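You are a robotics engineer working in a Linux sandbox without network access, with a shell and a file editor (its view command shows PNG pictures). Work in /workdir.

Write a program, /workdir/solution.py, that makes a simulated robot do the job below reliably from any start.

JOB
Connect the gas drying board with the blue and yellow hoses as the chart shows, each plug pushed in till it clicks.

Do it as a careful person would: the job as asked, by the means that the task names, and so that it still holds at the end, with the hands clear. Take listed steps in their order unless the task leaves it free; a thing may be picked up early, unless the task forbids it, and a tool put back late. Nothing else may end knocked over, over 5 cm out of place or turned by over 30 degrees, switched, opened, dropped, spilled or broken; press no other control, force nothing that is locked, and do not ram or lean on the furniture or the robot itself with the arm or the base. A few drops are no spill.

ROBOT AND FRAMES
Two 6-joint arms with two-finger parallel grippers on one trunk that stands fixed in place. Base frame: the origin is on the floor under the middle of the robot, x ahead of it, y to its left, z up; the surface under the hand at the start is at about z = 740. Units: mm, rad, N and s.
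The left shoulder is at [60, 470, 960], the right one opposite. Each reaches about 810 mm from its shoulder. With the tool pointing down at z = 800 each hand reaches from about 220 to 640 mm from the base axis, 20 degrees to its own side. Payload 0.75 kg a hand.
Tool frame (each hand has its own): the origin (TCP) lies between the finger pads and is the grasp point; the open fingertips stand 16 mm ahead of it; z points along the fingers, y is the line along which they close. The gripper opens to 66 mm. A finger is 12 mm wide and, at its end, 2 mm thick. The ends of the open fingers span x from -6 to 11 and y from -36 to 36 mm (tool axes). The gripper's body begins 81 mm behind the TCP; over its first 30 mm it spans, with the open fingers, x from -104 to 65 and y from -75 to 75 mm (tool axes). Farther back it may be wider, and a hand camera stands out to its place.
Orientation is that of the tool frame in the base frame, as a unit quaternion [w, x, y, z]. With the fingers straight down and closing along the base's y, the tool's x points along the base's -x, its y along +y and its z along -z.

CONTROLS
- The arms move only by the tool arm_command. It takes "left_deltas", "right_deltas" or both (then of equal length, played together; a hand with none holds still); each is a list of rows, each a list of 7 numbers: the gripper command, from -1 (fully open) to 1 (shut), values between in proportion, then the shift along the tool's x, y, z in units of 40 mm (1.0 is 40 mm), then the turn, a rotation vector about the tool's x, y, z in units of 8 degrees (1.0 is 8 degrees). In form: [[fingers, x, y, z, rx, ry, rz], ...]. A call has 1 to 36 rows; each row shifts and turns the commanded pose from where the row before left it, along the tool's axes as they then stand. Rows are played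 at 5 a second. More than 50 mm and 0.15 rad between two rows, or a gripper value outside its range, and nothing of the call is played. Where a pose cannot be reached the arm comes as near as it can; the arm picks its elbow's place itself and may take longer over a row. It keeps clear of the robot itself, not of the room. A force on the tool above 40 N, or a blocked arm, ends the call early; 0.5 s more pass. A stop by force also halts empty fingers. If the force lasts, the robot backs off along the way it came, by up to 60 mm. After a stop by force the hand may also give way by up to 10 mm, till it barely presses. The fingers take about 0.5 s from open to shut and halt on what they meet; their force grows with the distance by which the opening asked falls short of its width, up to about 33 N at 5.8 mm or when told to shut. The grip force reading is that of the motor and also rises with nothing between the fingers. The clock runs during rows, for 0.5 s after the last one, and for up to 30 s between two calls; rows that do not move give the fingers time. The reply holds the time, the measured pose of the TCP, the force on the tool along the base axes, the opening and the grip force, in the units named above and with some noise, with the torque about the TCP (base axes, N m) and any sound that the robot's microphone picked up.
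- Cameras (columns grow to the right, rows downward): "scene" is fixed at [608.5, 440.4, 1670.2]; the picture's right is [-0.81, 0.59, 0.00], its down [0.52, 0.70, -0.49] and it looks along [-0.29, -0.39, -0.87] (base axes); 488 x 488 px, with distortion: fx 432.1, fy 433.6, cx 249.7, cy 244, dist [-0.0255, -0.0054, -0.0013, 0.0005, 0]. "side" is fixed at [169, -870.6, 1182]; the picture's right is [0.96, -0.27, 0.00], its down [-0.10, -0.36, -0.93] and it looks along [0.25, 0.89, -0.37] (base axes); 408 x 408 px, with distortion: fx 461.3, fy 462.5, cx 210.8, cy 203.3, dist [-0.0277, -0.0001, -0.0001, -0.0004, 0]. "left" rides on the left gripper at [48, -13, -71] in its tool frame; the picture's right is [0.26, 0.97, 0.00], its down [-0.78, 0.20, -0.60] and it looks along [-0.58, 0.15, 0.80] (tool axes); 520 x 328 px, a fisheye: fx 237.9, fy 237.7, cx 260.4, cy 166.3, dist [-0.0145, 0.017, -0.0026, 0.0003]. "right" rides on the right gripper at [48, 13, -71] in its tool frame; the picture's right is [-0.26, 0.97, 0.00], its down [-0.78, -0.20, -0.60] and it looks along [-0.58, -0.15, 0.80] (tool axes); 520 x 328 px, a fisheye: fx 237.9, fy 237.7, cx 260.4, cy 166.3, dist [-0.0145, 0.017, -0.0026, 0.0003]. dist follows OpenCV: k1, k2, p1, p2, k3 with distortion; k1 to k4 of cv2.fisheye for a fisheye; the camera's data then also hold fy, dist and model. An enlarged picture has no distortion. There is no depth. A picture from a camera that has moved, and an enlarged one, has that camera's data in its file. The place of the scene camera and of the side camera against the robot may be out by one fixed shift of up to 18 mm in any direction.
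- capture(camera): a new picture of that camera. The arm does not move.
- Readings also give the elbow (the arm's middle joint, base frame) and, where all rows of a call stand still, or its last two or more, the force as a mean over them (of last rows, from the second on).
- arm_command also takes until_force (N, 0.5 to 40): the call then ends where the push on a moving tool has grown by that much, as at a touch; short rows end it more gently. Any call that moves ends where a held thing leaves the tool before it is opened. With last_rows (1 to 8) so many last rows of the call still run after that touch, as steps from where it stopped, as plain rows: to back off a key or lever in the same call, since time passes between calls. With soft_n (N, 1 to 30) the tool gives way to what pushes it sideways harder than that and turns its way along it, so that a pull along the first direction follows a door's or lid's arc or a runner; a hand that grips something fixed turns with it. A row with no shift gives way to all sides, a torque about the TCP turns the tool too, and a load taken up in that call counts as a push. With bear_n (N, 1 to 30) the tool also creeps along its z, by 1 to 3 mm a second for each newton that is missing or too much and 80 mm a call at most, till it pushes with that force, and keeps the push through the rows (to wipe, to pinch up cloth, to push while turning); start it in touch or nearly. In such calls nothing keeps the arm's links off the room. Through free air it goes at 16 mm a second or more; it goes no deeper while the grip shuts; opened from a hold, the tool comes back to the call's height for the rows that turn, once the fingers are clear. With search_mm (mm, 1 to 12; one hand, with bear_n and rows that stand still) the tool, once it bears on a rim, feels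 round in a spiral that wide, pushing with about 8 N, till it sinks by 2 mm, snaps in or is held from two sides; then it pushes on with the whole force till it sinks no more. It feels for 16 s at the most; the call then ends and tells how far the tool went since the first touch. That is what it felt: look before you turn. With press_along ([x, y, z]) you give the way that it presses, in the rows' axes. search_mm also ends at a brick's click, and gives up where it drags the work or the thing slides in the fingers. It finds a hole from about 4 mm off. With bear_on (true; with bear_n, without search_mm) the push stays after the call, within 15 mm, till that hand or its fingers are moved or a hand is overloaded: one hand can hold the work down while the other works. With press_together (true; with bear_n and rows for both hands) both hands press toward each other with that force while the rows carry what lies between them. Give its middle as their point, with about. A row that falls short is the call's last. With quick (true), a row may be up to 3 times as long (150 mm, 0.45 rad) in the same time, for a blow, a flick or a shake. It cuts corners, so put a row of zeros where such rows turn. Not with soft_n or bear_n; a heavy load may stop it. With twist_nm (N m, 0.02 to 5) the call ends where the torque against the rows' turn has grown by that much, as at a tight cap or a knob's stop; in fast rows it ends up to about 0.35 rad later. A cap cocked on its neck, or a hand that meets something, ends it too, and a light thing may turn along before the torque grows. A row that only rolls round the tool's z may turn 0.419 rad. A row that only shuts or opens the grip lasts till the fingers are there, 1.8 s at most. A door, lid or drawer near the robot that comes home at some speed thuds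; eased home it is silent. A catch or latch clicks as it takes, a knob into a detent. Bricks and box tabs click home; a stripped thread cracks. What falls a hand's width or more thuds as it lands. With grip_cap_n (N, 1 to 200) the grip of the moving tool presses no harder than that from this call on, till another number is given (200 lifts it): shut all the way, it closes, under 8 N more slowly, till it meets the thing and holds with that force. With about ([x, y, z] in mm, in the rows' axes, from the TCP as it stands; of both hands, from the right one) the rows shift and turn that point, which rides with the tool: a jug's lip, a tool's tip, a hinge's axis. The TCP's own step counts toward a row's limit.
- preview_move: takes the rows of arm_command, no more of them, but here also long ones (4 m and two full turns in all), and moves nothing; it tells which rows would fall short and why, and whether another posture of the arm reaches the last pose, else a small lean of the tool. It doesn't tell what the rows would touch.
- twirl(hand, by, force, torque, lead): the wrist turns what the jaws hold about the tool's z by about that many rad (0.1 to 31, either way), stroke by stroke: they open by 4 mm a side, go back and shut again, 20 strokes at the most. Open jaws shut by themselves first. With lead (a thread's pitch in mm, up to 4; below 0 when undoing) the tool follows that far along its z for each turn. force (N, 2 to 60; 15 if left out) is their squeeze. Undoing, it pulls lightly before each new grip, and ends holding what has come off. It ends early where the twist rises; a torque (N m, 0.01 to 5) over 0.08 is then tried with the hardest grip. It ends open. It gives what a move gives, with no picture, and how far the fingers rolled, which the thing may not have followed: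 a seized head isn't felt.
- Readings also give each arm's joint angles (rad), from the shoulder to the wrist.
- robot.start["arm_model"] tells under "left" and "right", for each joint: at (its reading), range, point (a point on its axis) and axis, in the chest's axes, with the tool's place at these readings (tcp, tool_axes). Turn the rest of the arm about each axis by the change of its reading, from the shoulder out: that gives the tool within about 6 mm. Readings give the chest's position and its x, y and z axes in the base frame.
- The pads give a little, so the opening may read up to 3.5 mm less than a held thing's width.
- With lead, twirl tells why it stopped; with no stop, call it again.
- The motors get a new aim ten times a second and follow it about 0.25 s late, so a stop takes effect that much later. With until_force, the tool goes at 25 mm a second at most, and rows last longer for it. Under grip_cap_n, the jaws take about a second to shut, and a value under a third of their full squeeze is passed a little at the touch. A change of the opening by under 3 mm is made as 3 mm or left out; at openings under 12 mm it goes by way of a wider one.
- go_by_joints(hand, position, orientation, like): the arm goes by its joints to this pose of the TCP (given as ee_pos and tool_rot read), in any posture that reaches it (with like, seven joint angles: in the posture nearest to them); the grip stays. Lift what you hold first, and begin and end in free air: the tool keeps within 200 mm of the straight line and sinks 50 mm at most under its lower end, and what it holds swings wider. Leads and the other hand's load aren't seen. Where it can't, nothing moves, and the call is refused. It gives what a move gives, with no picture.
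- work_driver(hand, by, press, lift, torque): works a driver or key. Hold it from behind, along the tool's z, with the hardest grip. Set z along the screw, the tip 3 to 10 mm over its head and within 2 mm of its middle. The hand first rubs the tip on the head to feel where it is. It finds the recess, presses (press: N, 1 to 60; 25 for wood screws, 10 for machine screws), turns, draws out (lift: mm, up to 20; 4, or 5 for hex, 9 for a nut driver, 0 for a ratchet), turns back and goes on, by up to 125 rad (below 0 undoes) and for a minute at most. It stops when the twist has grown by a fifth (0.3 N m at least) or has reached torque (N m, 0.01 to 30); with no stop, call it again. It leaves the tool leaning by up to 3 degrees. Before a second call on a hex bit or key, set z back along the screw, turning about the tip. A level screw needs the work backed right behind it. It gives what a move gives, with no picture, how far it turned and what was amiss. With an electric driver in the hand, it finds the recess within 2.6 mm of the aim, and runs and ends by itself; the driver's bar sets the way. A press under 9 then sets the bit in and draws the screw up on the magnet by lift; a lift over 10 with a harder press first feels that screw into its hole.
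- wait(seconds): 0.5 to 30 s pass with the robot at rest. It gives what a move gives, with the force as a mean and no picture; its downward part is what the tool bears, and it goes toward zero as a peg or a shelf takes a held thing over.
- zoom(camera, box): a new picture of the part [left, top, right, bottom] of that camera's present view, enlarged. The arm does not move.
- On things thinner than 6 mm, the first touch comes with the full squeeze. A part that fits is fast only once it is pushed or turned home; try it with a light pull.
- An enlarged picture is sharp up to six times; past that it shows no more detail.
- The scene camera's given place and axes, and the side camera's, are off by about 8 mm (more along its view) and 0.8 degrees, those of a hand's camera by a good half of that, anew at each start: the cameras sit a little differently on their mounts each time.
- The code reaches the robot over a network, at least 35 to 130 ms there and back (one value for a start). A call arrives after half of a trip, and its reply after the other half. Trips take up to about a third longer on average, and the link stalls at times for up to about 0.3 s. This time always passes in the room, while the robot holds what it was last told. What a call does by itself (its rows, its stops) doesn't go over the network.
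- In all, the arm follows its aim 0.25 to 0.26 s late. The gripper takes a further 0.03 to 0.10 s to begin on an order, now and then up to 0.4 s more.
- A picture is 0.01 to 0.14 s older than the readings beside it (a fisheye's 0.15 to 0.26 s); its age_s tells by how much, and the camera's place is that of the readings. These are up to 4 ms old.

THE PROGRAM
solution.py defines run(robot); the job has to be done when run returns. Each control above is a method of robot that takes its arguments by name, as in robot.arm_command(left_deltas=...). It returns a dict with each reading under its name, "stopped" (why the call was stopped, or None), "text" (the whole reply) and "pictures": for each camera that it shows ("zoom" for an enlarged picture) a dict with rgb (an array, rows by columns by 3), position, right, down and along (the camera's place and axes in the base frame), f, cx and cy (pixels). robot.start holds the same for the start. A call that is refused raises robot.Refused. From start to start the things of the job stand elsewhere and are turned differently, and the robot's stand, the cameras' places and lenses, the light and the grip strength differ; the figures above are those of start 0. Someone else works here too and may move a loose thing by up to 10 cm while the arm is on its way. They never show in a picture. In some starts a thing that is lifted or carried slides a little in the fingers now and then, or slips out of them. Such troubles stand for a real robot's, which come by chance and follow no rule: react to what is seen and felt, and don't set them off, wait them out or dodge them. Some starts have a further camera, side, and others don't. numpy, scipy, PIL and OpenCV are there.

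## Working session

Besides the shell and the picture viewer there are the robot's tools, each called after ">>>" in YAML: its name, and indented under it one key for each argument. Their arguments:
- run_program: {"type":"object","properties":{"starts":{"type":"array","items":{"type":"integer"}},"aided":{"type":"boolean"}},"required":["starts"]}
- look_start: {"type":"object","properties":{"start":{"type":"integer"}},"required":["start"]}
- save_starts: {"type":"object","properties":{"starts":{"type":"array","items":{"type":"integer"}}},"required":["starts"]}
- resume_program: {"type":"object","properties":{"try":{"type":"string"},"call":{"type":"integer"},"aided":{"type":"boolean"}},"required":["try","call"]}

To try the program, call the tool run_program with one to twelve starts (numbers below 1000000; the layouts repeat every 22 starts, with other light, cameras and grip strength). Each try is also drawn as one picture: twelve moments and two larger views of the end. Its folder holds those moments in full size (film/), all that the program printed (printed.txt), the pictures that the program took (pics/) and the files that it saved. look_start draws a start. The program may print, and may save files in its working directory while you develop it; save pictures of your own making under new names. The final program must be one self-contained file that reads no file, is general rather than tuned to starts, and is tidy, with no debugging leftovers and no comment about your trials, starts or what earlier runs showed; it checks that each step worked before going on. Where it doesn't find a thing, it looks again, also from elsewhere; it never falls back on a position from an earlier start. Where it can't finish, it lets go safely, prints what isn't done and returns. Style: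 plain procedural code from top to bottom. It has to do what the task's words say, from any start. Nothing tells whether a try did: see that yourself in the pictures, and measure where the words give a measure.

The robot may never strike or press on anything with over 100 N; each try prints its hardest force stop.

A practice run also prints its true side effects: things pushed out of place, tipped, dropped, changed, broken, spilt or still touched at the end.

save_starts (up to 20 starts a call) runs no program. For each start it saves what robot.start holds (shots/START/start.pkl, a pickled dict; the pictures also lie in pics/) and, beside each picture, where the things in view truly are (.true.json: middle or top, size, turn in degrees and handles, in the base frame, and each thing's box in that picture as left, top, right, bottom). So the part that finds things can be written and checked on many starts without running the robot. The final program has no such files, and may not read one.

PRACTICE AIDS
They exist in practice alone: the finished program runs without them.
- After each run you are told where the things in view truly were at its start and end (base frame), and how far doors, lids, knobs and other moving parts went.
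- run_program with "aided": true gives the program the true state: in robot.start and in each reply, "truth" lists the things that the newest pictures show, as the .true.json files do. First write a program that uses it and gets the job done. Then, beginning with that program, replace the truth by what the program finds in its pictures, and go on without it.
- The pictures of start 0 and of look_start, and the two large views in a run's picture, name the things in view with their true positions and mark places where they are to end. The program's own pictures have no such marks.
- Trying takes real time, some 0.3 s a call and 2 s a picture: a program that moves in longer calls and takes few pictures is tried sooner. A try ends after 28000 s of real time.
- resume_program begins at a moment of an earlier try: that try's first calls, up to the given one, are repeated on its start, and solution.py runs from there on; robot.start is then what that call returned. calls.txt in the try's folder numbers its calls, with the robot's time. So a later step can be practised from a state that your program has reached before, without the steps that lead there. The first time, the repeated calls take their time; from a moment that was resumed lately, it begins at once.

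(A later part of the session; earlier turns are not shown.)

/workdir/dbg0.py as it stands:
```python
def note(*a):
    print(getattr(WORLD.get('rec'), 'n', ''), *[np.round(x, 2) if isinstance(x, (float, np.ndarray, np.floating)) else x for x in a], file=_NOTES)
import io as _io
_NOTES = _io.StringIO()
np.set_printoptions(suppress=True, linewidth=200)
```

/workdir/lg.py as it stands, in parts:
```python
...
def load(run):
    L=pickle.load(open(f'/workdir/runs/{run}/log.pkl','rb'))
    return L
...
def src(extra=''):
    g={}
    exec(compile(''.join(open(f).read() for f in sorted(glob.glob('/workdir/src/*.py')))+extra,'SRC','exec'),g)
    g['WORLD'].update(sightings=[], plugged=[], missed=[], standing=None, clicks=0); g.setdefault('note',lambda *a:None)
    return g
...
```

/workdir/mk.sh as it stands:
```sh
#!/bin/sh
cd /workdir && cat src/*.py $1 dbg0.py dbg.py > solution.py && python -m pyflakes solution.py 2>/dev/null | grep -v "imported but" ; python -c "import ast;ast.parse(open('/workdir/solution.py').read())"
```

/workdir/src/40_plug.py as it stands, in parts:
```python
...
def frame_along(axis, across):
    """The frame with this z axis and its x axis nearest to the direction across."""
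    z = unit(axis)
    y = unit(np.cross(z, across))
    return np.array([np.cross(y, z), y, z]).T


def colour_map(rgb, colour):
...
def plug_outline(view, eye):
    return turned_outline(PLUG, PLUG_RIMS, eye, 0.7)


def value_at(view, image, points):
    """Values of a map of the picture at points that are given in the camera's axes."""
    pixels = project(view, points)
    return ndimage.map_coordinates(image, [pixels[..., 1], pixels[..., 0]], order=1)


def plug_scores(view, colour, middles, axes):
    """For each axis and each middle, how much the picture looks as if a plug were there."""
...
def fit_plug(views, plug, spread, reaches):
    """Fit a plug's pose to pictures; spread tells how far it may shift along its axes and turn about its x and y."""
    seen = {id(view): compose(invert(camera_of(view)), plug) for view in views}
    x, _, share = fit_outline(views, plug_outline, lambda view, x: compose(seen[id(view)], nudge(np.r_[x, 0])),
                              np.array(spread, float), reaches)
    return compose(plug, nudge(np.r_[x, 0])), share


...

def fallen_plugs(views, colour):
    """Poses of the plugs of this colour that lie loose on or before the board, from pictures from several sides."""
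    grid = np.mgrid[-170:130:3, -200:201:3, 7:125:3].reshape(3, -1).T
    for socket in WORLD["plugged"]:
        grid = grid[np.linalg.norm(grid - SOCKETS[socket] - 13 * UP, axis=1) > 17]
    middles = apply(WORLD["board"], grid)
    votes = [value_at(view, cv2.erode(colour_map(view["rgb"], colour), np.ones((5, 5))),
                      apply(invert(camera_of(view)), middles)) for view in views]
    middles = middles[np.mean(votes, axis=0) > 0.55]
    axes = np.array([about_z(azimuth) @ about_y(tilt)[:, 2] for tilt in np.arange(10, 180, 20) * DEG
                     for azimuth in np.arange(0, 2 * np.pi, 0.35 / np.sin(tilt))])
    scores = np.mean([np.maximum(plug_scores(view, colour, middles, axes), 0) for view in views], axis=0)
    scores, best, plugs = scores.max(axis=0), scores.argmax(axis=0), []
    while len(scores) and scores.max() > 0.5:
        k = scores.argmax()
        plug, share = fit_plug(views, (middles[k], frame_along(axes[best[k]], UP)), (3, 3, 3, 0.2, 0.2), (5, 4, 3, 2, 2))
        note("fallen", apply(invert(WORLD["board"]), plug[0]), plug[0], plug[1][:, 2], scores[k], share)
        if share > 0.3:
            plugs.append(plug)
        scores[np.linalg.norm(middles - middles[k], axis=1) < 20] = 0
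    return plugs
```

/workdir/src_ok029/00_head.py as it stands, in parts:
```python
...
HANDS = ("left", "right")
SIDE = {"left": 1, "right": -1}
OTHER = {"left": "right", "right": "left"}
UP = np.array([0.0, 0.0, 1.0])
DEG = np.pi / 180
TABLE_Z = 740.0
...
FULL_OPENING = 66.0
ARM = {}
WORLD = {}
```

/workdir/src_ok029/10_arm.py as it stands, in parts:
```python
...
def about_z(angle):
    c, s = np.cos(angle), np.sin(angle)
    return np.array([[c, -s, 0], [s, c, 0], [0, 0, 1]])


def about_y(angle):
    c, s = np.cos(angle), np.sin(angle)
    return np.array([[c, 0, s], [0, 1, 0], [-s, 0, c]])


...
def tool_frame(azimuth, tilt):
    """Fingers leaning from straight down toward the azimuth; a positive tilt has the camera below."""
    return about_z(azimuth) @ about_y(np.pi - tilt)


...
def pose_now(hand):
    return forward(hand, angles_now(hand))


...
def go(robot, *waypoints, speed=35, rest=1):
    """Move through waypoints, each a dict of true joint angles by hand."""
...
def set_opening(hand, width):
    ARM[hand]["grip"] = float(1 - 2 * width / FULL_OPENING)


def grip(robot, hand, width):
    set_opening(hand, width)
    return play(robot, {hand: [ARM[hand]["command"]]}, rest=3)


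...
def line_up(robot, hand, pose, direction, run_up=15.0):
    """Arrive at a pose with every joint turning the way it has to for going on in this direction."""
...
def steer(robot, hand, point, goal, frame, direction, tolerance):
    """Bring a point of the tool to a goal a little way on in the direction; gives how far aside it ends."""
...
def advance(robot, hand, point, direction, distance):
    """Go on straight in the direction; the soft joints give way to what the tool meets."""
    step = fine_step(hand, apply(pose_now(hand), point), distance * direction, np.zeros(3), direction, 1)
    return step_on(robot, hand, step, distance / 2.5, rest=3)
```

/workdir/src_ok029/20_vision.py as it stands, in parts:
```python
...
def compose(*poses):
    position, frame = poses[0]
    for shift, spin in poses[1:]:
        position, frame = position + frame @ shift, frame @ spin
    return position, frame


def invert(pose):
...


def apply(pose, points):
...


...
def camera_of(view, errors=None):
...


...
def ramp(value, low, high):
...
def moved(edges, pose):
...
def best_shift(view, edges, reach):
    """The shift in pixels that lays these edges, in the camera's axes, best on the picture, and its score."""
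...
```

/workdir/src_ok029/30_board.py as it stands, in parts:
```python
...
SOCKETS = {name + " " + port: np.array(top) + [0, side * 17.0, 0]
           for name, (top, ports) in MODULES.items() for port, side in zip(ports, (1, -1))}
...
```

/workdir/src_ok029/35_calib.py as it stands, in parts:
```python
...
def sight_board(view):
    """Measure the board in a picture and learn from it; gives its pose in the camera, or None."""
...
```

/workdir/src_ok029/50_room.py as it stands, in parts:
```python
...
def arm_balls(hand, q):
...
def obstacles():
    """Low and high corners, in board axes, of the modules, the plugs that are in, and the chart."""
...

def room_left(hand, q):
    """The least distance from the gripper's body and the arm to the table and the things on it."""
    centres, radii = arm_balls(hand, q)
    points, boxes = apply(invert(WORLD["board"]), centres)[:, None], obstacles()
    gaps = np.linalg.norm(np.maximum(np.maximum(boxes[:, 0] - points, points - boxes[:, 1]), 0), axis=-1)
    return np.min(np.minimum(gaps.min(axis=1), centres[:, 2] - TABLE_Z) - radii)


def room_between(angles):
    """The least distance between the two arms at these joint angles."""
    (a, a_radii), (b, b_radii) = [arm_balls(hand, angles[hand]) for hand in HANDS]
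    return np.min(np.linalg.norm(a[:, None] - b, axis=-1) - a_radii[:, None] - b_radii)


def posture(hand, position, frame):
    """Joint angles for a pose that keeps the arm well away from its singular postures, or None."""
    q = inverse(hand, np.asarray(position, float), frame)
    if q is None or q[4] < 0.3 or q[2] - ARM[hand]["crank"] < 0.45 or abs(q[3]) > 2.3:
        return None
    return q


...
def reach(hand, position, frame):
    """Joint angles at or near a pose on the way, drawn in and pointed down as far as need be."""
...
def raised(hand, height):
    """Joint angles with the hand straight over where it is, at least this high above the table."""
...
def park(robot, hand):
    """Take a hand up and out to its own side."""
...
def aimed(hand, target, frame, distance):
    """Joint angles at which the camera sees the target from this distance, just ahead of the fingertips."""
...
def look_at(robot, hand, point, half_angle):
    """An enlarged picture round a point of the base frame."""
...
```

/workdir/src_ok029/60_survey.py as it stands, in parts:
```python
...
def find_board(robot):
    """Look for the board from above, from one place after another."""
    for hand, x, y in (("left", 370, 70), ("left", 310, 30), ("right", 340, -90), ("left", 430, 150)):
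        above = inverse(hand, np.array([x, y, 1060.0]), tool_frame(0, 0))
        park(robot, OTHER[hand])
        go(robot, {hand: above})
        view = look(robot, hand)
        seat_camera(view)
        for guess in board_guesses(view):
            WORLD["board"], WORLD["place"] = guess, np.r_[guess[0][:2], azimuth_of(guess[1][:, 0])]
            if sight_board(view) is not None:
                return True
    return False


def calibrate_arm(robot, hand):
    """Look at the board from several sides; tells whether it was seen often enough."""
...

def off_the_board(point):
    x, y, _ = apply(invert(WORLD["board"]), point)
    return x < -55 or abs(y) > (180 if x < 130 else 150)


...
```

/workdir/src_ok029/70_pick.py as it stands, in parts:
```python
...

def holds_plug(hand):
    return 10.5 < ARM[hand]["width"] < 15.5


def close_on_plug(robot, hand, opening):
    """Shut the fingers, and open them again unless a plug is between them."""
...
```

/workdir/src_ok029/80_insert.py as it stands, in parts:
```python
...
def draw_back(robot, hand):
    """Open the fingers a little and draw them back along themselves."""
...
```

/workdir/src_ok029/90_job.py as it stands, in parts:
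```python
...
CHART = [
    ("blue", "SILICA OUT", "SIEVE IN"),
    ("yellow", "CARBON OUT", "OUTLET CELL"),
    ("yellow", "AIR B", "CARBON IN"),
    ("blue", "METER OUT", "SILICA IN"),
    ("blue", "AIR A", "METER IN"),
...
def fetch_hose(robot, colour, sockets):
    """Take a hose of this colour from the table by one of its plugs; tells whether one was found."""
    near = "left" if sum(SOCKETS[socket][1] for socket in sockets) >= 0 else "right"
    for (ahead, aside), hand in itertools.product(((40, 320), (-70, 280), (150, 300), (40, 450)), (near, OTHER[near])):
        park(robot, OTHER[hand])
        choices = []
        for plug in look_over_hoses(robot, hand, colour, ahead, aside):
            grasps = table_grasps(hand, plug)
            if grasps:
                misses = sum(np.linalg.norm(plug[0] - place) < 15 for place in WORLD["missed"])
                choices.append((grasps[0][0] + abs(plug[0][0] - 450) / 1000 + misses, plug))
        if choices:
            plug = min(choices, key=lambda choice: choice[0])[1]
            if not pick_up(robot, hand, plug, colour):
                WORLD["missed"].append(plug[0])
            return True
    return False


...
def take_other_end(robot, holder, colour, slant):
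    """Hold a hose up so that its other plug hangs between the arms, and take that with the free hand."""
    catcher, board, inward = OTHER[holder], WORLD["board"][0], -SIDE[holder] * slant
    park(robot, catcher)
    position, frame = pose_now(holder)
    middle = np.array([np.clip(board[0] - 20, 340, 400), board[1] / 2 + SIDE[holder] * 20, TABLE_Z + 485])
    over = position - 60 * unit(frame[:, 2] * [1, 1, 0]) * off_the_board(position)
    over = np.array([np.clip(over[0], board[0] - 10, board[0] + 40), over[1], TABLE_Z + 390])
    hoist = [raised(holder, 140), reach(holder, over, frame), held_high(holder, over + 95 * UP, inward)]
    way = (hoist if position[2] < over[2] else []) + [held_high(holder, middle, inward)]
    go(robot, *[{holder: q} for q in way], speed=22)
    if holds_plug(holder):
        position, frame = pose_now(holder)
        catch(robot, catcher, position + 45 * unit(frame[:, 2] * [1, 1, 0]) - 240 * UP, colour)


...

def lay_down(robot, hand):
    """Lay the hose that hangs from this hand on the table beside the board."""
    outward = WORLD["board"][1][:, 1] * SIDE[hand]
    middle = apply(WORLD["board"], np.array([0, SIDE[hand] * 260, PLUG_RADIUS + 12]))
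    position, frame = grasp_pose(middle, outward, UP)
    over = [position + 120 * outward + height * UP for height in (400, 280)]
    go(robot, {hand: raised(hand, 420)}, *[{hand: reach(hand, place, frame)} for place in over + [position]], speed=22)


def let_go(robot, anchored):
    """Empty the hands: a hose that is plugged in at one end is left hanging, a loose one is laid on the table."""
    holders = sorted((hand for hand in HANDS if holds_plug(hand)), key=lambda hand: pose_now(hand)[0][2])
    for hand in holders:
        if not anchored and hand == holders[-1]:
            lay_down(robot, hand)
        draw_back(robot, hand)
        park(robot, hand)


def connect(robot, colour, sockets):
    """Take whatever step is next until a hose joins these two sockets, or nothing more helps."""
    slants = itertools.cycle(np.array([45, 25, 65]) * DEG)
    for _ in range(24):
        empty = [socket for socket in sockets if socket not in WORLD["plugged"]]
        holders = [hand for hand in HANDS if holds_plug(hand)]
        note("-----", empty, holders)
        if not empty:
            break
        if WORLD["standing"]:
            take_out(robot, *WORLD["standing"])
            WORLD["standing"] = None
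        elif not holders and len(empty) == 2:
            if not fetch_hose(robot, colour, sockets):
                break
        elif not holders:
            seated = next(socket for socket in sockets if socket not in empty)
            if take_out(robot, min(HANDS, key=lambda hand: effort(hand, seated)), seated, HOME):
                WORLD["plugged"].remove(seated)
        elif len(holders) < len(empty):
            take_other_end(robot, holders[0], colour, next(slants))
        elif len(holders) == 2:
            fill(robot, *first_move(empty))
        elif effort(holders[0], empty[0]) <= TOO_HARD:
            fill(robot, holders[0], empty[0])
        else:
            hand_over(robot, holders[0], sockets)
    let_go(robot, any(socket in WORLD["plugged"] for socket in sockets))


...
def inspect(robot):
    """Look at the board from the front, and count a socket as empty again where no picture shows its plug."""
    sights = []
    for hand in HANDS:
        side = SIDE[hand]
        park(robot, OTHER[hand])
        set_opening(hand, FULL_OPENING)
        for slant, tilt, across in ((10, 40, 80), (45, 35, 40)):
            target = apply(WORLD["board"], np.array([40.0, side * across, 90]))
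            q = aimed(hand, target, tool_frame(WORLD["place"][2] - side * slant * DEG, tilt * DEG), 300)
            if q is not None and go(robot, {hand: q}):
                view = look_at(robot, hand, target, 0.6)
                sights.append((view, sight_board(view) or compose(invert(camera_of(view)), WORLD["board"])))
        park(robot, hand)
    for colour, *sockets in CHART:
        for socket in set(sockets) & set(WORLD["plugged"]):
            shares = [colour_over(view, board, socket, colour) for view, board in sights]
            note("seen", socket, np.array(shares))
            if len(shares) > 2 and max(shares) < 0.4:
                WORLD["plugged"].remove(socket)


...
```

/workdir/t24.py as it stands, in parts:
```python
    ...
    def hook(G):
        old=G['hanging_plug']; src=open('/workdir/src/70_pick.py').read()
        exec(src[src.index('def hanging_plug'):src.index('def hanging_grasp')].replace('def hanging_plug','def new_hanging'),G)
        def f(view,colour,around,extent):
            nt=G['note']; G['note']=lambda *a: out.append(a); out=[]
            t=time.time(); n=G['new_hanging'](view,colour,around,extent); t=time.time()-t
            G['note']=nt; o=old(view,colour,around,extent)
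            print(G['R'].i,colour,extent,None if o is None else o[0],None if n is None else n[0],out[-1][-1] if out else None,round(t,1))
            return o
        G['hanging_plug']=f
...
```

```bash
cd /workdir && python - <<'EOF'
import re
def sub(f,a,b):
    s=open(f).read(); assert s.count(a)==1,(f,a,s.count(a)); open(f,'w').write(s.replace(a,b))
# clearance of points
sub('src/50_room.py','''def room_left(hand, q):
    """The least distance from the gripper's body and the arm to the table and the things on it."""
    centres, radii = arm_balls(hand, q)
    points, boxes = apply(invert(WORLD["board"]), centres)[:, None], obstacles()
    gaps = np.linalg.norm(np.maximum(np.maximum(boxes[:, 0] - points, points - boxes[:, 1]), 0), axis=-1)
    return np.min(np.minimum(gaps.min(axis=1), centres[:, 2] - TABLE_Z) - radii)
''','''def room_round(points):
    """Each point's distance from the table and the things on it."""
    local, boxes = apply(invert(WORLD["board"]), points)[:, None], obstacles()
    gaps = np.linalg.norm(np.maximum(np.maximum(boxes[:, 0] - local, local - boxes[:, 1]), 0), axis=-1)
    return np.minimum(gaps.min(axis=1), points[:, 2] - TABLE_Z)


def room_left(hand, q):
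    """The least distance from the gripper's body and the arm to the table and the things on it."""
    centres, radii = arm_balls(hand, q)
    return np.min(room_round(centres) - radii)
''')
s=open('src/50_room.py').read()
a=s.index('def room_between'); b=s.index('def posture')
open('src/50_room.py','w').write(s[:a]+s[b:])
sub('src/90_job.py','np.clip(board[0] - 20, 340, 400)','np.clip(board[0] - 20, 340, 455)')
EOF
grep -n "room_between" src/*.py; sed -n 1,60p runs/029_start49/calls.txt | head -5; grep -n "369" runs/029_start49/calls.txt | head -3; python - <<'EOF'
import lg
L=lg.load('029_start49')
print(L[369][2]['text'][:900]); print(L[369][2]['stopped'])
EOF
```

```text
1 0.8 s go_by_joints
2 1.6 s go_by_joints
3 5.2 s arm_command
4 7.7 s arm_command
5 7.7 s capture
197:197 369.6 s arm_command
369:369 693.0 s arm_command
time: 693.0
left_ee_pos: [338.1, 385.1, 1041.1]
left_tool_rot: [-0.01, -0.017, 1.0, -0.002]
left_wrist_force: [-1.5, 0.6, -0.9]
left_ft_torque: [-0.1, -0.04, -0.02]
left_width: 27.4
left_gripper_force: 0.0
left_joint angles: [0.29, -0.209, 0.0, 1.862, 0.01, 1.508, 0.321]
left_elbow: [56.0, 471.0, 1266.1]
right_ee_pos: [424.5, -249.6, 898.5]
right_tool_rot: [-0.21, 0.715, 0.639, 0.189]
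right_wrist_force: [1.9, 0.5, -0.5]
right_ft_torque: [0.1, 0.16, 0.03]
right_width: 0.0
right_gripper_force: 23.6
right_joint angles: [0.298, 0.255, 0.0, 1.915, 0.71, 0.92, 1.552]
right_elbow: [187.0, -431.0, 1234.9]
right joints allow a turn about the tool's z of: [1.396, -4.538]
chest position: [-0.1, 0.0, 959.9]
chest axes: [[1.0, 0.0, 0.0], [0.0, 1.0, 0.0], [0.0, 0.0, 1.0]]
heard: thud
stopped in row 10 (right hand): the held thing left the tool; the commanded pose is now the measured one
stopped in row 10 (right hand): the held thing left the tool; the commanded pose is now the measured one
```

View /workdir/v/a.png

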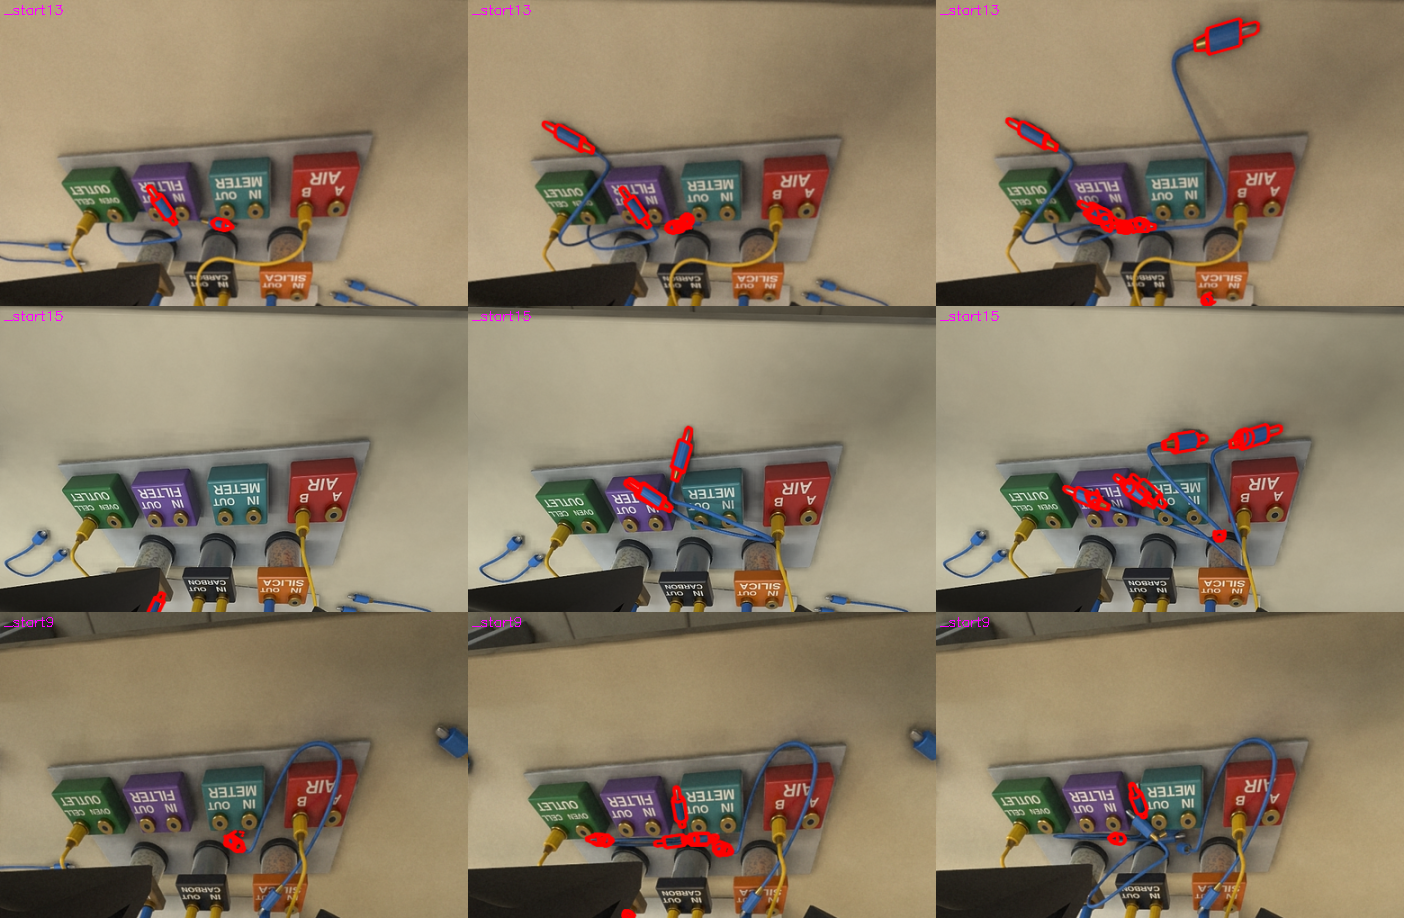

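```bash
cd /workdir && python - <<'EOF'
def sub(f,a,b):
    s=open(f).read(); assert s.count(a)==1,(f,a,s.count(a)); open(f,'w').write(s.replace(a,b))
s=open('src/40_plug.py').read()
s=s[:s.index('def fallen_plugs')]+'''def fallen_plugs(views, colour):
    """Poses of the plugs of this colour that lie loose on or near the board, the clearest first."""
    seated = apply(WORLD["board"], np.array([SOCKETS[name] for name in WORLD["plugged"]]).reshape(-1, 3) + 13 * UP)
    middles = apply(WORLD["board"], np.mgrid[-170:170:3, -200:201:3, 7:125:3].reshape(3, -1).T)
    votes = [value_at(view, cv2.erode(colour_map(view["rgb"], colour), np.ones((3, 3))),
                      apply(invert(camera_of(view)), middles)) for view in views]
    middles = middles[np.mean(votes, axis=0) > 0.45]
    axes = np.array([about_z(azimuth) @ about_y(tilt)[:, 2] for tilt in np.arange(10, 180, 20) * DEG
                     for azimuth in np.arange(0, 2 * np.pi, 0.35 / np.sin(tilt))])
    scores = np.mean([np.maximum(plug_scores(view, colour, middles, axes), 0) for view in views], axis=0)
    scores, best, found = scores.max(axis=0), scores.argmax(axis=0), []
    while len(scores) and scores.max() > 0.45:
        k = scores.argmax()
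        guess = middles[k], frame_along(axes[best[k]], UP)
        plug, share = fit_plug(views, guess, (3, 3, 3, 0.2, 0.2), (5, 4, 3, 2, 2))
        if np.all(np.linalg.norm(seated - plug[0], axis=1) > 18):
            note("fallen", apply(invert(WORLD["board"]), plug[0]), plug[0], plug[1][:, 2], scores[k], share)
            found += [(share, plug)] * (share > 0.3)
        scores[np.linalg.norm(middles - middles[k], axis=1) < 20] = 0
    return [plug for _, plug in sorted(found, key=lambda pair: -pair[0])]


'''
open('src/40_plug.py','w').write(s)

sub('src/60_survey.py','''def off_the_board(point):''','''def look_over_board(robot):
    """Pictures of the board from the front and from above, each with the board's pose in its camera."""
    sights = []
    for hand in HANDS:
        side = SIDE[hand]
        park(robot, OTHER[hand])
        set_opening(hand, FULL_OPENING)
        for slant, tilt, across in ((10, 40, 80), (45, 35, 40), (20, 15, 30)):
            target = apply(WORLD["board"], np.array([40.0, side * across, 90]))
            q = aimed(hand, target, tool_frame(WORLD["place"][2] - side * slant * DEG, tilt * DEG), 300)
            if q is not None and go(robot, {hand: q}):
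                view = look_at(robot, hand, target, 0.6)
                sights.append((view, sight_board(view) or compose(invert(camera_of(view)), WORLD["board"])))
        park(robot, hand)
    return sights


def off_the_board(point):''')
s=open('src/90_job.py').read()
a=s.index('    sights = []\n    for hand in HANDS'); b=s.index('    for colour, *sockets in CHART:\n        for socket in set')
s=s[:a]+'    sights = look_over_board(robot)\n'+s[b:]
s=s.replace('"""Look at the board from the front, and count','"""Look at the board, and count')
a=s.index('def lay_down'); b=s.index('def let_go')
s=s[:a]+s[b:]
open('src/90_job.py','w').write(s)
open('src/85_fallen.py','w').write('''# ---------------------------------------------------------------- hoses that have fallen

# Where a plug that is only to be moved lies between the fingers, and their corners when half open.
PINCH = np.array([3.0, 0, 10])
FINGERTIPS = np.array([(x, side * y, z) for x, y, z in ((-2, 13, 15), (8, 13, 16), (-9, 14, -5), (12, 22, -5))
                       for side in (1, -1)], float)


def pinches(plug):
    """Ways to take a plug from above however it lies, as (cost, hand, the tool's frame), the easiest first."""
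    ways, downward = [], [(0, 0)] + list(itertools.product(np.arange(0, 360, 30) * DEG, np.array([15, 30, 45]) * DEG))
    for hand, (azimuth, tilt), flip in itertools.product(HANDS, downward, (1, -1)):
        frame = frame_along(tool_frame(azimuth, tilt)[:, 2], flip * plug[1][:, 2])
        position = plug[0] - frame @ PINCH
        low, high = posture(hand, position, frame), posture(hand, position - 60 * frame[:, 2], frame)
        if low is not None and high is not None and room_left(hand, low) > 0:
            room = room_round(apply((position, frame), FINGERTIPS) + 3 * UP).min()
            if room > 0:
                cost = tilt + abs(frame[1 + 1, 1]) + ramp(-room, -5, 0) + 0.2 * abs(low[5]) - SIDE[hand] * plug[0][1] / 800
                ways.append((cost, hand, frame))
    return sorted(ways, key=lambda way: way[0])


def pinch(robot, hand, plug, frame):
    """Take a plug with the tool in this frame; tells whether it is in the fingers."""
    inward = frame[:, 2]
    above = plug[0] - frame @ PINCH - 60 * inward
    park(robot, OTHER[hand])
    set_opening(hand, 24)
    go(robot, {hand: raised(hand, 250)}, {hand: reach(hand, np.r_[above[:2], TABLE_Z + 250], frame)},
       {hand: reach(hand, above, frame)}, speed=25)
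    views = [look_at(robot, hand, plug[0], 0.5)]
    line_up(robot, hand, (above + 35 * inward, frame), inward)
    views.append(look_at(robot, hand, plug[0], 0.5))
    shift = best_shift(views[1], moved(plug_outline(None, invert(compose(invert(camera_of(views[1])), plug))[0]),
                                       compose(invert(camera_of(views[1])), plug)), 30)
    closer, share = fit_plug(views, plug, (3, 3, 3, 0.1, 0.1), (20, 14, 9, 6, 4, 3, 2))
    note("closer", closer[0] - plug[0], share, *shift)
    plug = closer if share > 0.3 else plug
    if steer(robot, hand, PINCH, plug[0] - 10 * inward, frame, inward, 1.2) > 3:
        return False
    advance(robot, hand, PINCH, inward, (plug[0] - apply(pose_now(hand), PINCH)) @ inward)
    note("down", apply(pose_now(hand), PINCH) - plug[0], ARM[hand]["force"])
    if not close_on_plug(robot, hand, 24):
        return False
    ARM[hand]["held"] = PINCH, frame.T @ plug[1]
    return True


def lay_down(robot, hand):
    """Lay the hose that hangs from this hand on the table beside the board, with the held plug's nose inward."""
    side, (position, frame) = SIDE[hand], pose_now(hand)
    over = np.array([min(position[0], WORLD["board"][0][0] + 40), position[1], TABLE_Z + 400])
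    places = [apply(WORLD["board"], np.array([20.0, side * y, z])) for y, z in ((370, 400), (370, 280), (260, 35))]
    azimuth = WORLD["place"][2] + side * np.copysign(np.pi / 2, -ARM[hand]["held"][1][0, 2])
    way = [raised(hand, 220), reach(hand, over, frame)] + [reach(hand, place, tool_frame(azimuth, 0)) for place in places]
    go(robot, *[{hand: q} for q in way], speed=22)
    grip(robot, hand, 27)
    park(robot, hand)


def move_hose(robot, plugs):
    """Take the easiest of these plugs and lay its hose beside the board; tells whether there was one to try."""
    choices = [(way[0] + rank / 4 + misses_at(plug), plug, way)
               for rank, plug in enumerate(plugs) for way in pinches(plug)[:1]]
    if not choices:
        return False
    _, plug, (cost, hand, frame) = min(choices, key=lambda choice: choice[0])
    note("pinch", hand, plug[0], cost, frame[:, 2], frame[:, 1])
    WORLD["missed"].append(plug[0])
    if pinch(robot, hand, plug, frame):
        lay_down(robot, hand)
    else:
        draw_back(robot, hand)
    return True


def clear_board(robot, colour):
    """Take a hose of this colour that has fallen on the board off it; tells whether there was one to try."""
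    return move_hose(robot, fallen_plugs([view for view, _ in look_over_board(robot)], colour))


''')
sub('src/70_pick.py','''def holds_plug(hand):''','''def misses_at(plug):
    """How often a plug could not be taken from this place."""
    return sum(np.linalg.norm(plug[0] - place) < 15 for place in WORLD["missed"])


def holds_plug(hand):''')
sub('src/90_job.py','''                misses = sum(np.linalg.norm(plug[0] - place) < 15 for place in WORLD["missed"])
                choices.append((grasps[0][0] + abs(plug[0][0] - 450) / 1000 + misses, plug))
''','''                choices.append((grasps[0][0] + abs(plug[0][0] - 450) / 1000 + misses_at(plug), plug))
            else:
                awkward.append(plug)
''')
sub('src/90_job.py','''>= 0 else "right"
''','''>= 0 else "right"
    awkward = []
''')
sub('src/90_job.py','''            return True
    return False


def held_high''','''            return True
    return move_hose(robot, awkward) or clear_board(robot, colour)


def held_high''')
sub('src/90_job.py','''        if not anchored and hand == holders[-1]:
            lay_down(robot, hand)
        draw_back(robot, hand)
        park(robot, hand)
''','''        if not anchored and hand == holders[-1]:
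            lay_down(robot, hand)
        else:
            draw_back(robot, hand)
            park(robot, hand)
''')
sub('src/90_job.py','''    slants = itertools.cycle(np.array([45, 25, 65]) * DEG)
''','''    slants, lifted = itertools.cycle(np.array([45, 25, 65]) * DEG), False
''')
sub('src/90_job.py','''        if not empty:
            break
''','''        lifted = lifted or bool(holders)
        if not empty:
            break
''')
sub('src/90_job.py','''        elif not holders and len(empty) == 2:
''','''        elif not holders and len(empty) == 2 and lifted:
            lifted = clear_board(robot, colour)
        elif not holders and len(empty) == 2:
''')
EOF
cat > e15.py <<'EOF'

def snap(robot,cams=('scene',)):
    for c in cams:
        if c in robot.start['pictures']: robot.capture(camera=c)
# dev only: my own drops, to try the recovery. DROPS: (hose number, function in which, share of its path, which hand)
import sys as _sys
_play = play; _connect = connect
def connect(robot, colour, sockets):
    WORLD['hose'] = WORLD.get('hose', -1) + 1
    _connect(robot, colour, sockets)
def play(robot, paths, rest=1):
    stack = []; f = _sys._getframe()
    while f: stack.append(f.f_code.co_name); f = f.f_back
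    holders = sorted((h for h in HANDS if holds_plug(h)), key=lambda h: pose_now(h)[0][2])
    n = len(next(iter(paths.values())))
    for d in DROPS:
        if d[0] == WORLD.get('hose') and d[1] in stack[2:4] and stack[1] == 'go' and n > 8 and len(holders) == d[3] and 'park' not in stack \
                and (len(d) < 6 or d[5] == len(WORLD['plugged']) % 2):
            DROPS.remove(d); k = max(1, int(n * d[2])); hand = holders[d[4]]
            _play(robot, {h: list(p)[:k] for h, p in paths.items()}, 0)
            note('DROP', hand, d, pose_now(hand)[0])
            for w in (30, 0):
                set_opening(hand, w); _play(robot, {hand: [ARM[hand]['command']]}, 3)
            snap(robot)
            return False
    return _play(robot, paths, rest)
DROPS = [(1, 'take_other_end', 0.99, 1, 0), (3, 'take_other_end', 0.85, 1, 0), (4, 'take_other_end', 0.99, 1, 0), (6, 'take_other_end', 0.99, 1, 0)]
EOF
./mk.sh e15.py && python - <<'EOF'
import lg,pickle,glob,numpy as np,time
np.set_printoptions(suppress=True,precision=2,linewidth=220)
G=lg.src()
for f in sorted(glob.glob('v/drop_030*.pkl')):
    out,A,W=pickle.load(open(f,'rb')); G['ARM'].update(A); G['WORLD'].update(W)
    for k,views in enumerate(out[1:2]):
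        [G['sight_board'](v) for v in views]
        t=time.time(); P=G['fallen_plugs'](views,'blue'); print(f,time.time()-t)
        for p in P[:4]:
            t=time.time(); w=G['pinches'](p); print(G['apply'](G['invert'](G['WORLD']['board']),p[0]),p[1][:,2],len(w),w and (round(w[0][0],2),w[0][1],w[0][2][:,2]),round(time.time()-t,2))
EOF
```

```text
v/drop_030_start13.pkl 5.018675088882446
[ -70.68 -110.33    8.2 ] [0.45 0.89 0.03] 25 (np.float64(0.47), 'left', array([ 0.13,  0.22, -0.97])) 0.03
[ -9.03 -47.82  47.46] [0.82 0.51 0.26] 0 [] 0.02
[17.47  7.   33.61] [ 0.58 -0.06 -0.82] 7 (np.float64(0.41), 'left', array([ 0.22,  0.13, -0.97])) 0.02
[ 28.   -10.2   32.82] [-0.39 -0.64  0.66] 0 [] 0.02
v/drop_030_start15.pkl 5.470910549163818
[-34.97 -19.51  48.92] [0.59 0.81 0.05] 41 (np.float64(-0.02), 'right', array([ 0.,  0., -1.])) 0.02
[-57.17  14.19  17.43] [ 0.77 -0.35  0.54] 39 (np.float64(0.62), 'left', array([ 0.26,  0.  , -0.97])) 0.03
[ 57.51 109.57   7.62] [ 0.1   0.96 -0.27] 0 [] 0.02
[ 160.3  -123.43   79.67] [-0.73  0.45  0.51] 0 [] 0.01
v/drop_030_start9.pkl 4.8932719230651855
[-110.74 -189.27  124.13] [ 0.38 -0.41 -0.83] 71 (np.float64(0.01), 'right', array([ 0.,  0., -1.])) 0.03
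[46.07 49.92 29.92] [-0.36  0.55  0.75] 1 (np.float64(1.48), 'right', array([ 0.5 ,  0.  , -0.87])) 0.02
[-3.44  1.57 17.93] [ 1.   -0.07 -0.03] 0 [] 0.03
[ 42.63 -98.3   18.36] [ 0.53 -0.54 -0.65] 0 [] 0.02
```

```bash
cd /workdir && python - <<'EOF'
s=open('src/85_fallen.py').read()
a=s.index('def pinches'); b=s.index('def lay_down')
s=s[:a]+'''def pinches(plug):
    """Ways to take a plug from above however it lies, as (cost, hand, its pose in the tool), the easiest first."""
    ways, downward = [], [(0, 0)] + list(itertools.product(np.arange(0, 360, 30) * DEG, np.array([15, 30, 45]) * DEG))
    for hand, (azimuth, tilt), flip, along in itertools.product(HANDS, downward, (1, -1), (0, -4, 4, -8, 8)):
        frame = frame_along(tool_frame(azimuth, tilt)[:, 2], flip * plug[1][:, 2])
        position = plug[0] + along * plug[1][:, 2] - frame @ PINCH
        room = room_round(apply((position, frame), FINGERTIPS) + 3 * UP).min()
        low, high = posture(hand, position, frame), posture(hand, position - 60 * frame[:, 2], frame)
        if room > 0 and low is not None and high is not None and room_left(hand, low) > 0:
            cost = tilt + abs(frame[2, 1]) + abs(along) / 20 + ramp(-room, -5, 0) + 0.2 * abs(low[5])
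            ways.append((cost - SIDE[hand] * plug[0][1] / 800, hand, compose(invert((position, frame)), plug)))
    return sorted(ways, key=lambda way: way[0])


def pinch(robot, hand, plug, held):
    """Take a plug so that it has this pose in the tool; tells whether it is in the fingers."""
    position, frame = compose(plug, invert(held))
    inward = frame[:, 2]
    above = position - 60 * inward
    park(robot, OTHER[hand])
    set_opening(hand, 24)
    go(robot, {hand: raised(hand, 250)}, {hand: reach(hand, np.r_[above[:2], TABLE_Z + 250], frame)},
       {hand: reach(hand, above, frame)}, speed=25)
    views = [look_at(robot, hand, plug[0], 0.5)]
    line_up(robot, hand, (position - 25 * inward, frame), inward)
    views.append(look_at(robot, hand, plug[0], 0.5))
    closer, share = fit_plug(views, plug, (3, 3, 3, 0.1, 0.1), (16, 12, 8, 6, 4, 3, 2))
    note("closer", closer[0] - plug[0], share)
    middle = closer[0] if share > 0.3 else plug[0]
    if steer(robot, hand, held[0], middle - 10 * inward, frame, inward, 1.2) > 3:
        return False
    advance(robot, hand, held[0], inward, (middle - apply(pose_now(hand), held[0])) @ inward)
    note("down", apply(pose_now(hand), held[0]) - middle, ARM[hand]["force"])
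    if not close_on_plug(robot, hand, 24):
        return False
    ARM[hand]["held"] = held
    return True


'''+s[b:]
s=s.replace('(cost, hand, frame) = min','(cost, hand, held) = min').replace('cost, frame[:, 2], frame[:, 1])','cost, plug[1] @ held[1][2], plug[1] @ held[1][1])').replace('pinch(robot, hand, plug, frame):\n        lay','pinch(robot, hand, plug, held):\n        lay')
open('src/85_fallen.py','w').write(s)
EOF
./mk.sh e15.py && python - <<'EOF'
import lg,pickle,glob,numpy as np,time
np.set_printoptions(suppress=True,precision=2,linewidth=220)
G=lg.src()
for f in sorted(glob.glob('v/drop_030*.pkl'))[:1]:
    out,A,W=pickle.load(open(f,'rb')); G['ARM'].update(A); G['WORLD'].update(W)
    for k,views in enumerate(out[1:2]):
        [G['sight_board'](v) for v in views]
        t=time.time(); P=G['fallen_plugs'](views,'blue'); print(f,time.time()-t)
        for p in P[:4]:
            t=time.time(); w=G['pinches'](p); print(G['apply'](G['invert'](G['WORLD']['board']),p[0]),p[1][:,2],len(w),w and (round(w[0][0],2),w[0][1],w[0][2][0]),round(time.time()-t,2))
EOF
```

```text
v/drop_030_start13.pkl 5.636417627334595
[ -70.68 -110.33    8.2 ] [0.45 0.89 0.03] 123 (np.float64(0.47), 'left', array([ 3.,  0., 10.])) 0.17
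[ -9.03 -47.82  47.46] [0.82 0.51 0.26] 0 [] 0.12
[17.47  7.   33.61] [ 0.58 -0.06 -0.82] 32 (np.float64(0.41), 'left', array([ 3.,  0., 10.])) 0.14
[ 28.   -10.2   32.82] [-0.39 -0.64  0.66] 3 (np.float64(1.23), 'left', array([ 5.34, -0.  , 13.24])) 0.14
```

```bash
cd /workdir && sed -i 's/FINGERTIPS) + 3 \* UP).min()/FINGERTIPS) + 8 * UP).min()/; s/ramp(-room, -5, 0)/ramp(-room, -8, 0)/' src/85_fallen.py && ./mk.sh e15.py
```

```text
(no output)
```

>>> run_program:
  starts: [9,15,13]

```text
start 9: the program ran to its end; ended at 1683 s after 831 calls; force stops 1, the hardest at 40 N; side effects: none; picture: runs/031_start9/film.png
truly, at the start (base frame, mm): blue gas hose middle [308.0, 336.0, 743.0]; blue hose plug middle [261.0, 249.0, 747.0], turned 159.0 degrees; blue hose plug middle [299.0, 238.0, 747.0], turned -8.0 degrees; blue gas hose middle [316.0, -364.0, 743.0]; blue hose plug middle [260.0, -284.0, 747.0], turned 26.0 degrees; blue hose plug middle [297.0, -268.0, 747.0], turned -160.0 degrees; blue gas hose middle [445.0, 356.0, 743.0]; blue hose plug middle [450.0, 258.0, 747.0], turned -170.0 degrees; blue hose plug middle [489.0, 268.0, 747.0], turned 19.0 degrees; blue gas hose middle [477.0, -383.0, 743.0]; blue hose plug middle [463.0, -286.0, 747.0], turned -1.0 degrees; blue hose plug middle [503.0, -289.0, 747.0], turned 173.0 degrees; blue gas hose middle [542.0, 329.0, 743.0]; blue hose plug middle [562.0, 233.0, 747.0], turned -161.0 degrees; blue hose plug middle [599.0, 248.0, 747.0], turned 28.0 degrees; yellow gas hose middle [371.0, 359.0, 755.0]
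truly, at the end (base frame, mm): blue gas hose middle [327.0, 86.0, 803.0]; blue hose plug middle [352.0, 46.0, 800.0], turned -178.0 degrees; blue hose plug middle [349.0, 136.0, 800.0], turned 45.0 degrees; blue gas hose middle [332.0, -19.0, 788.0]; blue hose plug middle [410.0, -70.0, 760.0], turned 94.0 degrees; blue hose plug middle [377.0, 10.0, 761.0], turned -158.0 degrees; blue gas hose middle [477.0, -1.0, 874.0]; blue hose plug middle [441.0, 70.0, 855.0], turned 177.0 degrees; blue hose plug middle [447.0, -95.0, 855.0], turned -18.0 degrees; blue gas hose middle [426.0, -109.0, 859.0]; blue hose plug middle [448.0, -129.0, 855.0], turned 1.0 degrees; blue hose plug middle [355.0, -44.0, 800.0], turned -168.0 degrees; blue gas hose middle [435.0, 34.0, 869.0]; blue hose plug middle [353.0, 12.0, 800.0], turned 13.0 degrees; blue hose plug middle [440.0, 104.0, 855.0], turned -175.0 degrees; yellow gas hose middle [428.0, -85.0, 855.0]
Not done: the yellow hose from AIR B to CARBON IN.
Not done: the blue hose from FILTER OUT to OUTLET OVEN.

start 15: the program ran to its end; ended at 1481 s after 715 calls; force stops 0; side effects: none; picture: runs/031_start15/film.png
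truly, at the start (base frame, mm): blue gas hose middle [385.0, 312.0, 743.0]; blue hose plug middle [375.0, 214.0, 747.0], turned -179.0 degrees; blue hose plug middle [415.0, 218.0, 747.0], turned 11.0 degrees; blue gas hose middle [425.0, -395.0, 743.0]; blue hose plug middle [382.0, -307.0, 747.0], turned 17.0 degrees; blue hose plug middle [420.0, -297.0, 747.0], turned -169.0 degrees; blue gas hose middle [539.0, 353.0, 743.0]; blue hose plug middle [547.0, 255.0, 747.0], turned -168.0 degrees; blue hose plug middle [586.0, 266.0, 747.0], turned 21.0 degrees; blue gas hose middle [595.0, -402.0, 743.0]; blue hose plug middle [554.0, -312.0, 747.0], turned 16.0 degrees; blue hose plug middle [593.0, -304.0, 747.0], turned -170.0 degrees; blue gas hose middle [679.0, 340.0, 743.0]; blue hose plug middle [642.0, 249.0, 747.0], turned 165.0 degrees; blue hose plug middle [681.0, 242.0, 747.0], turned -6.0 degrees; yellow gas hose middle [475.0, 315.0, 743.0]
truly, at the end (base frame, mm): blue gas hose middle [598.0, 2.0, 911.0]; blue hose plug middle [567.0, -90.0, 855.0], turned 16.0 degrees; blue hose plug middle [548.0, 74.0, 855.0], turned -178.0 degrees; blue gas hose middle [549.0, -70.0, 889.0]; blue hose plug middle [471.0, -46.0, 800.0], turned 148.0 degrees; blue hose plug middle [571.0, -124.0, 855.0], turned -14.0 degrees; blue gas hose middle [492.0, 97.0, 841.0]; blue hose plug middle [544.0, 108.0, 855.0], turned -98.0 degrees; blue hose plug middle [465.0, 10.0, 800.0], turned 50.0 degrees; blue gas hose middle [470.0, 41.0, 804.0]; blue hose plug middle [468.0, -14.0, 757.0], turned 119.0 degrees; blue hose plug middle [489.0, -23.0, 765.0], turned 166.0 degrees; blue gas hose middle [445.0, 127.0, 819.0]; blue hose plug middle [451.0, 133.0,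 800.0], turned -41.0 degrees; blue hose plug middle [461.0, 43.0, 800.0], turned 61.0 degrees; yellow gas hose middle [550.0, -88.0, 860.0]
Not done: the yellow hose from AIR B to CARBON IN.
Not done: the blue hose from FILTER OUT to OUTLET OVEN.

start 13: the program ran to its end; ended at 2403 s after 1232 calls; force stops 3, the hardest at 43 N; side effects: none; picture: runs/031_start13/film.png
truly, at the start (base frame, mm): blue gas hose middle [336.0, 502.0, 743.0]; blue hose plug middle [304.0, 409.0, 747.0], turned 168.0 degrees; blue hose plug middle [344.0, 404.0, 747.0], turned -3.0 degrees; blue gas hose middle [325.0, -237.0, 743.0]; blue hose plug middle [309.0, -140.0, 747.0], turned 1.0 degrees; blue hose plug middle [349.0, -142.0, 747.0], turned 175.0 degrees; blue gas hose middle [528.0, 477.0, 743.0]; blue hose plug middle [491.0, 386.0, 747.0], turned 165.0 degrees; blue hose plug middle [531.0, 379.0, 747.0], turned -6.0 degrees; blue gas hose middle [563.0, -249.0, 743.0]; blue hose plug middle [536.0, -154.0, 747.0], turned 7.0 degrees; blue hose plug middle [576.0, -151.0, 747.0], turned -179.0 degrees; blue gas hose middle [627.0, 456.0, 743.0]; blue hose plug middle [574.0, 373.0, 747.0], turned 155.0 degrees; blue hose plug middle [612.0, 359.0, 747.0], turned -16.0 degrees; yellow gas hose middle [455.0, 465.0, 743.0]
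truly, at the end (base frame, mm): blue gas hose middle [450.0, 240.0, 864.0]; blue hose plug middle [499.0, 254.0, 855.0], turned -84.0 degrees; blue hose plug middle [419.0, 156.0, 800.0], turned 50.0 degrees; blue gas hose middle [477.0, 29.0, 867.0]; blue hose plug middle [435.0, 11.0, 800.0], turned -5.0 degrees; blue hose plug middle [429.0, 67.0, 800.0], turned -39.0 degrees; blue gas hose middle [537.0, 152.0, 870.0]; blue hose plug middle [503.0, 220.0, 856.0], turned 176.0 degrees; blue hose plug middle [520.0, 55.0, 855.0], turned 3.0 degrees; blue gas hose middle [509.0, 52.0, 862.0]; blue hose plug middle [524.0, 21.0, 855.0], turned 33.0 degrees; blue hose plug middle [425.0, 100.0, 800.0], turned -158.0 degrees; blue gas hose middle [379.0, 165.0, 790.0]; blue hose plug middle [415.0, 190.0, 800.0], turned -119.0 degrees; blue hose plug middle [365.0, 87.0, 747.0], turned 179.0 degrees; yellow gas hose middle [515.0, 45.0, 857.0]
Not done: the blue hose from AIR A to METER IN.
```

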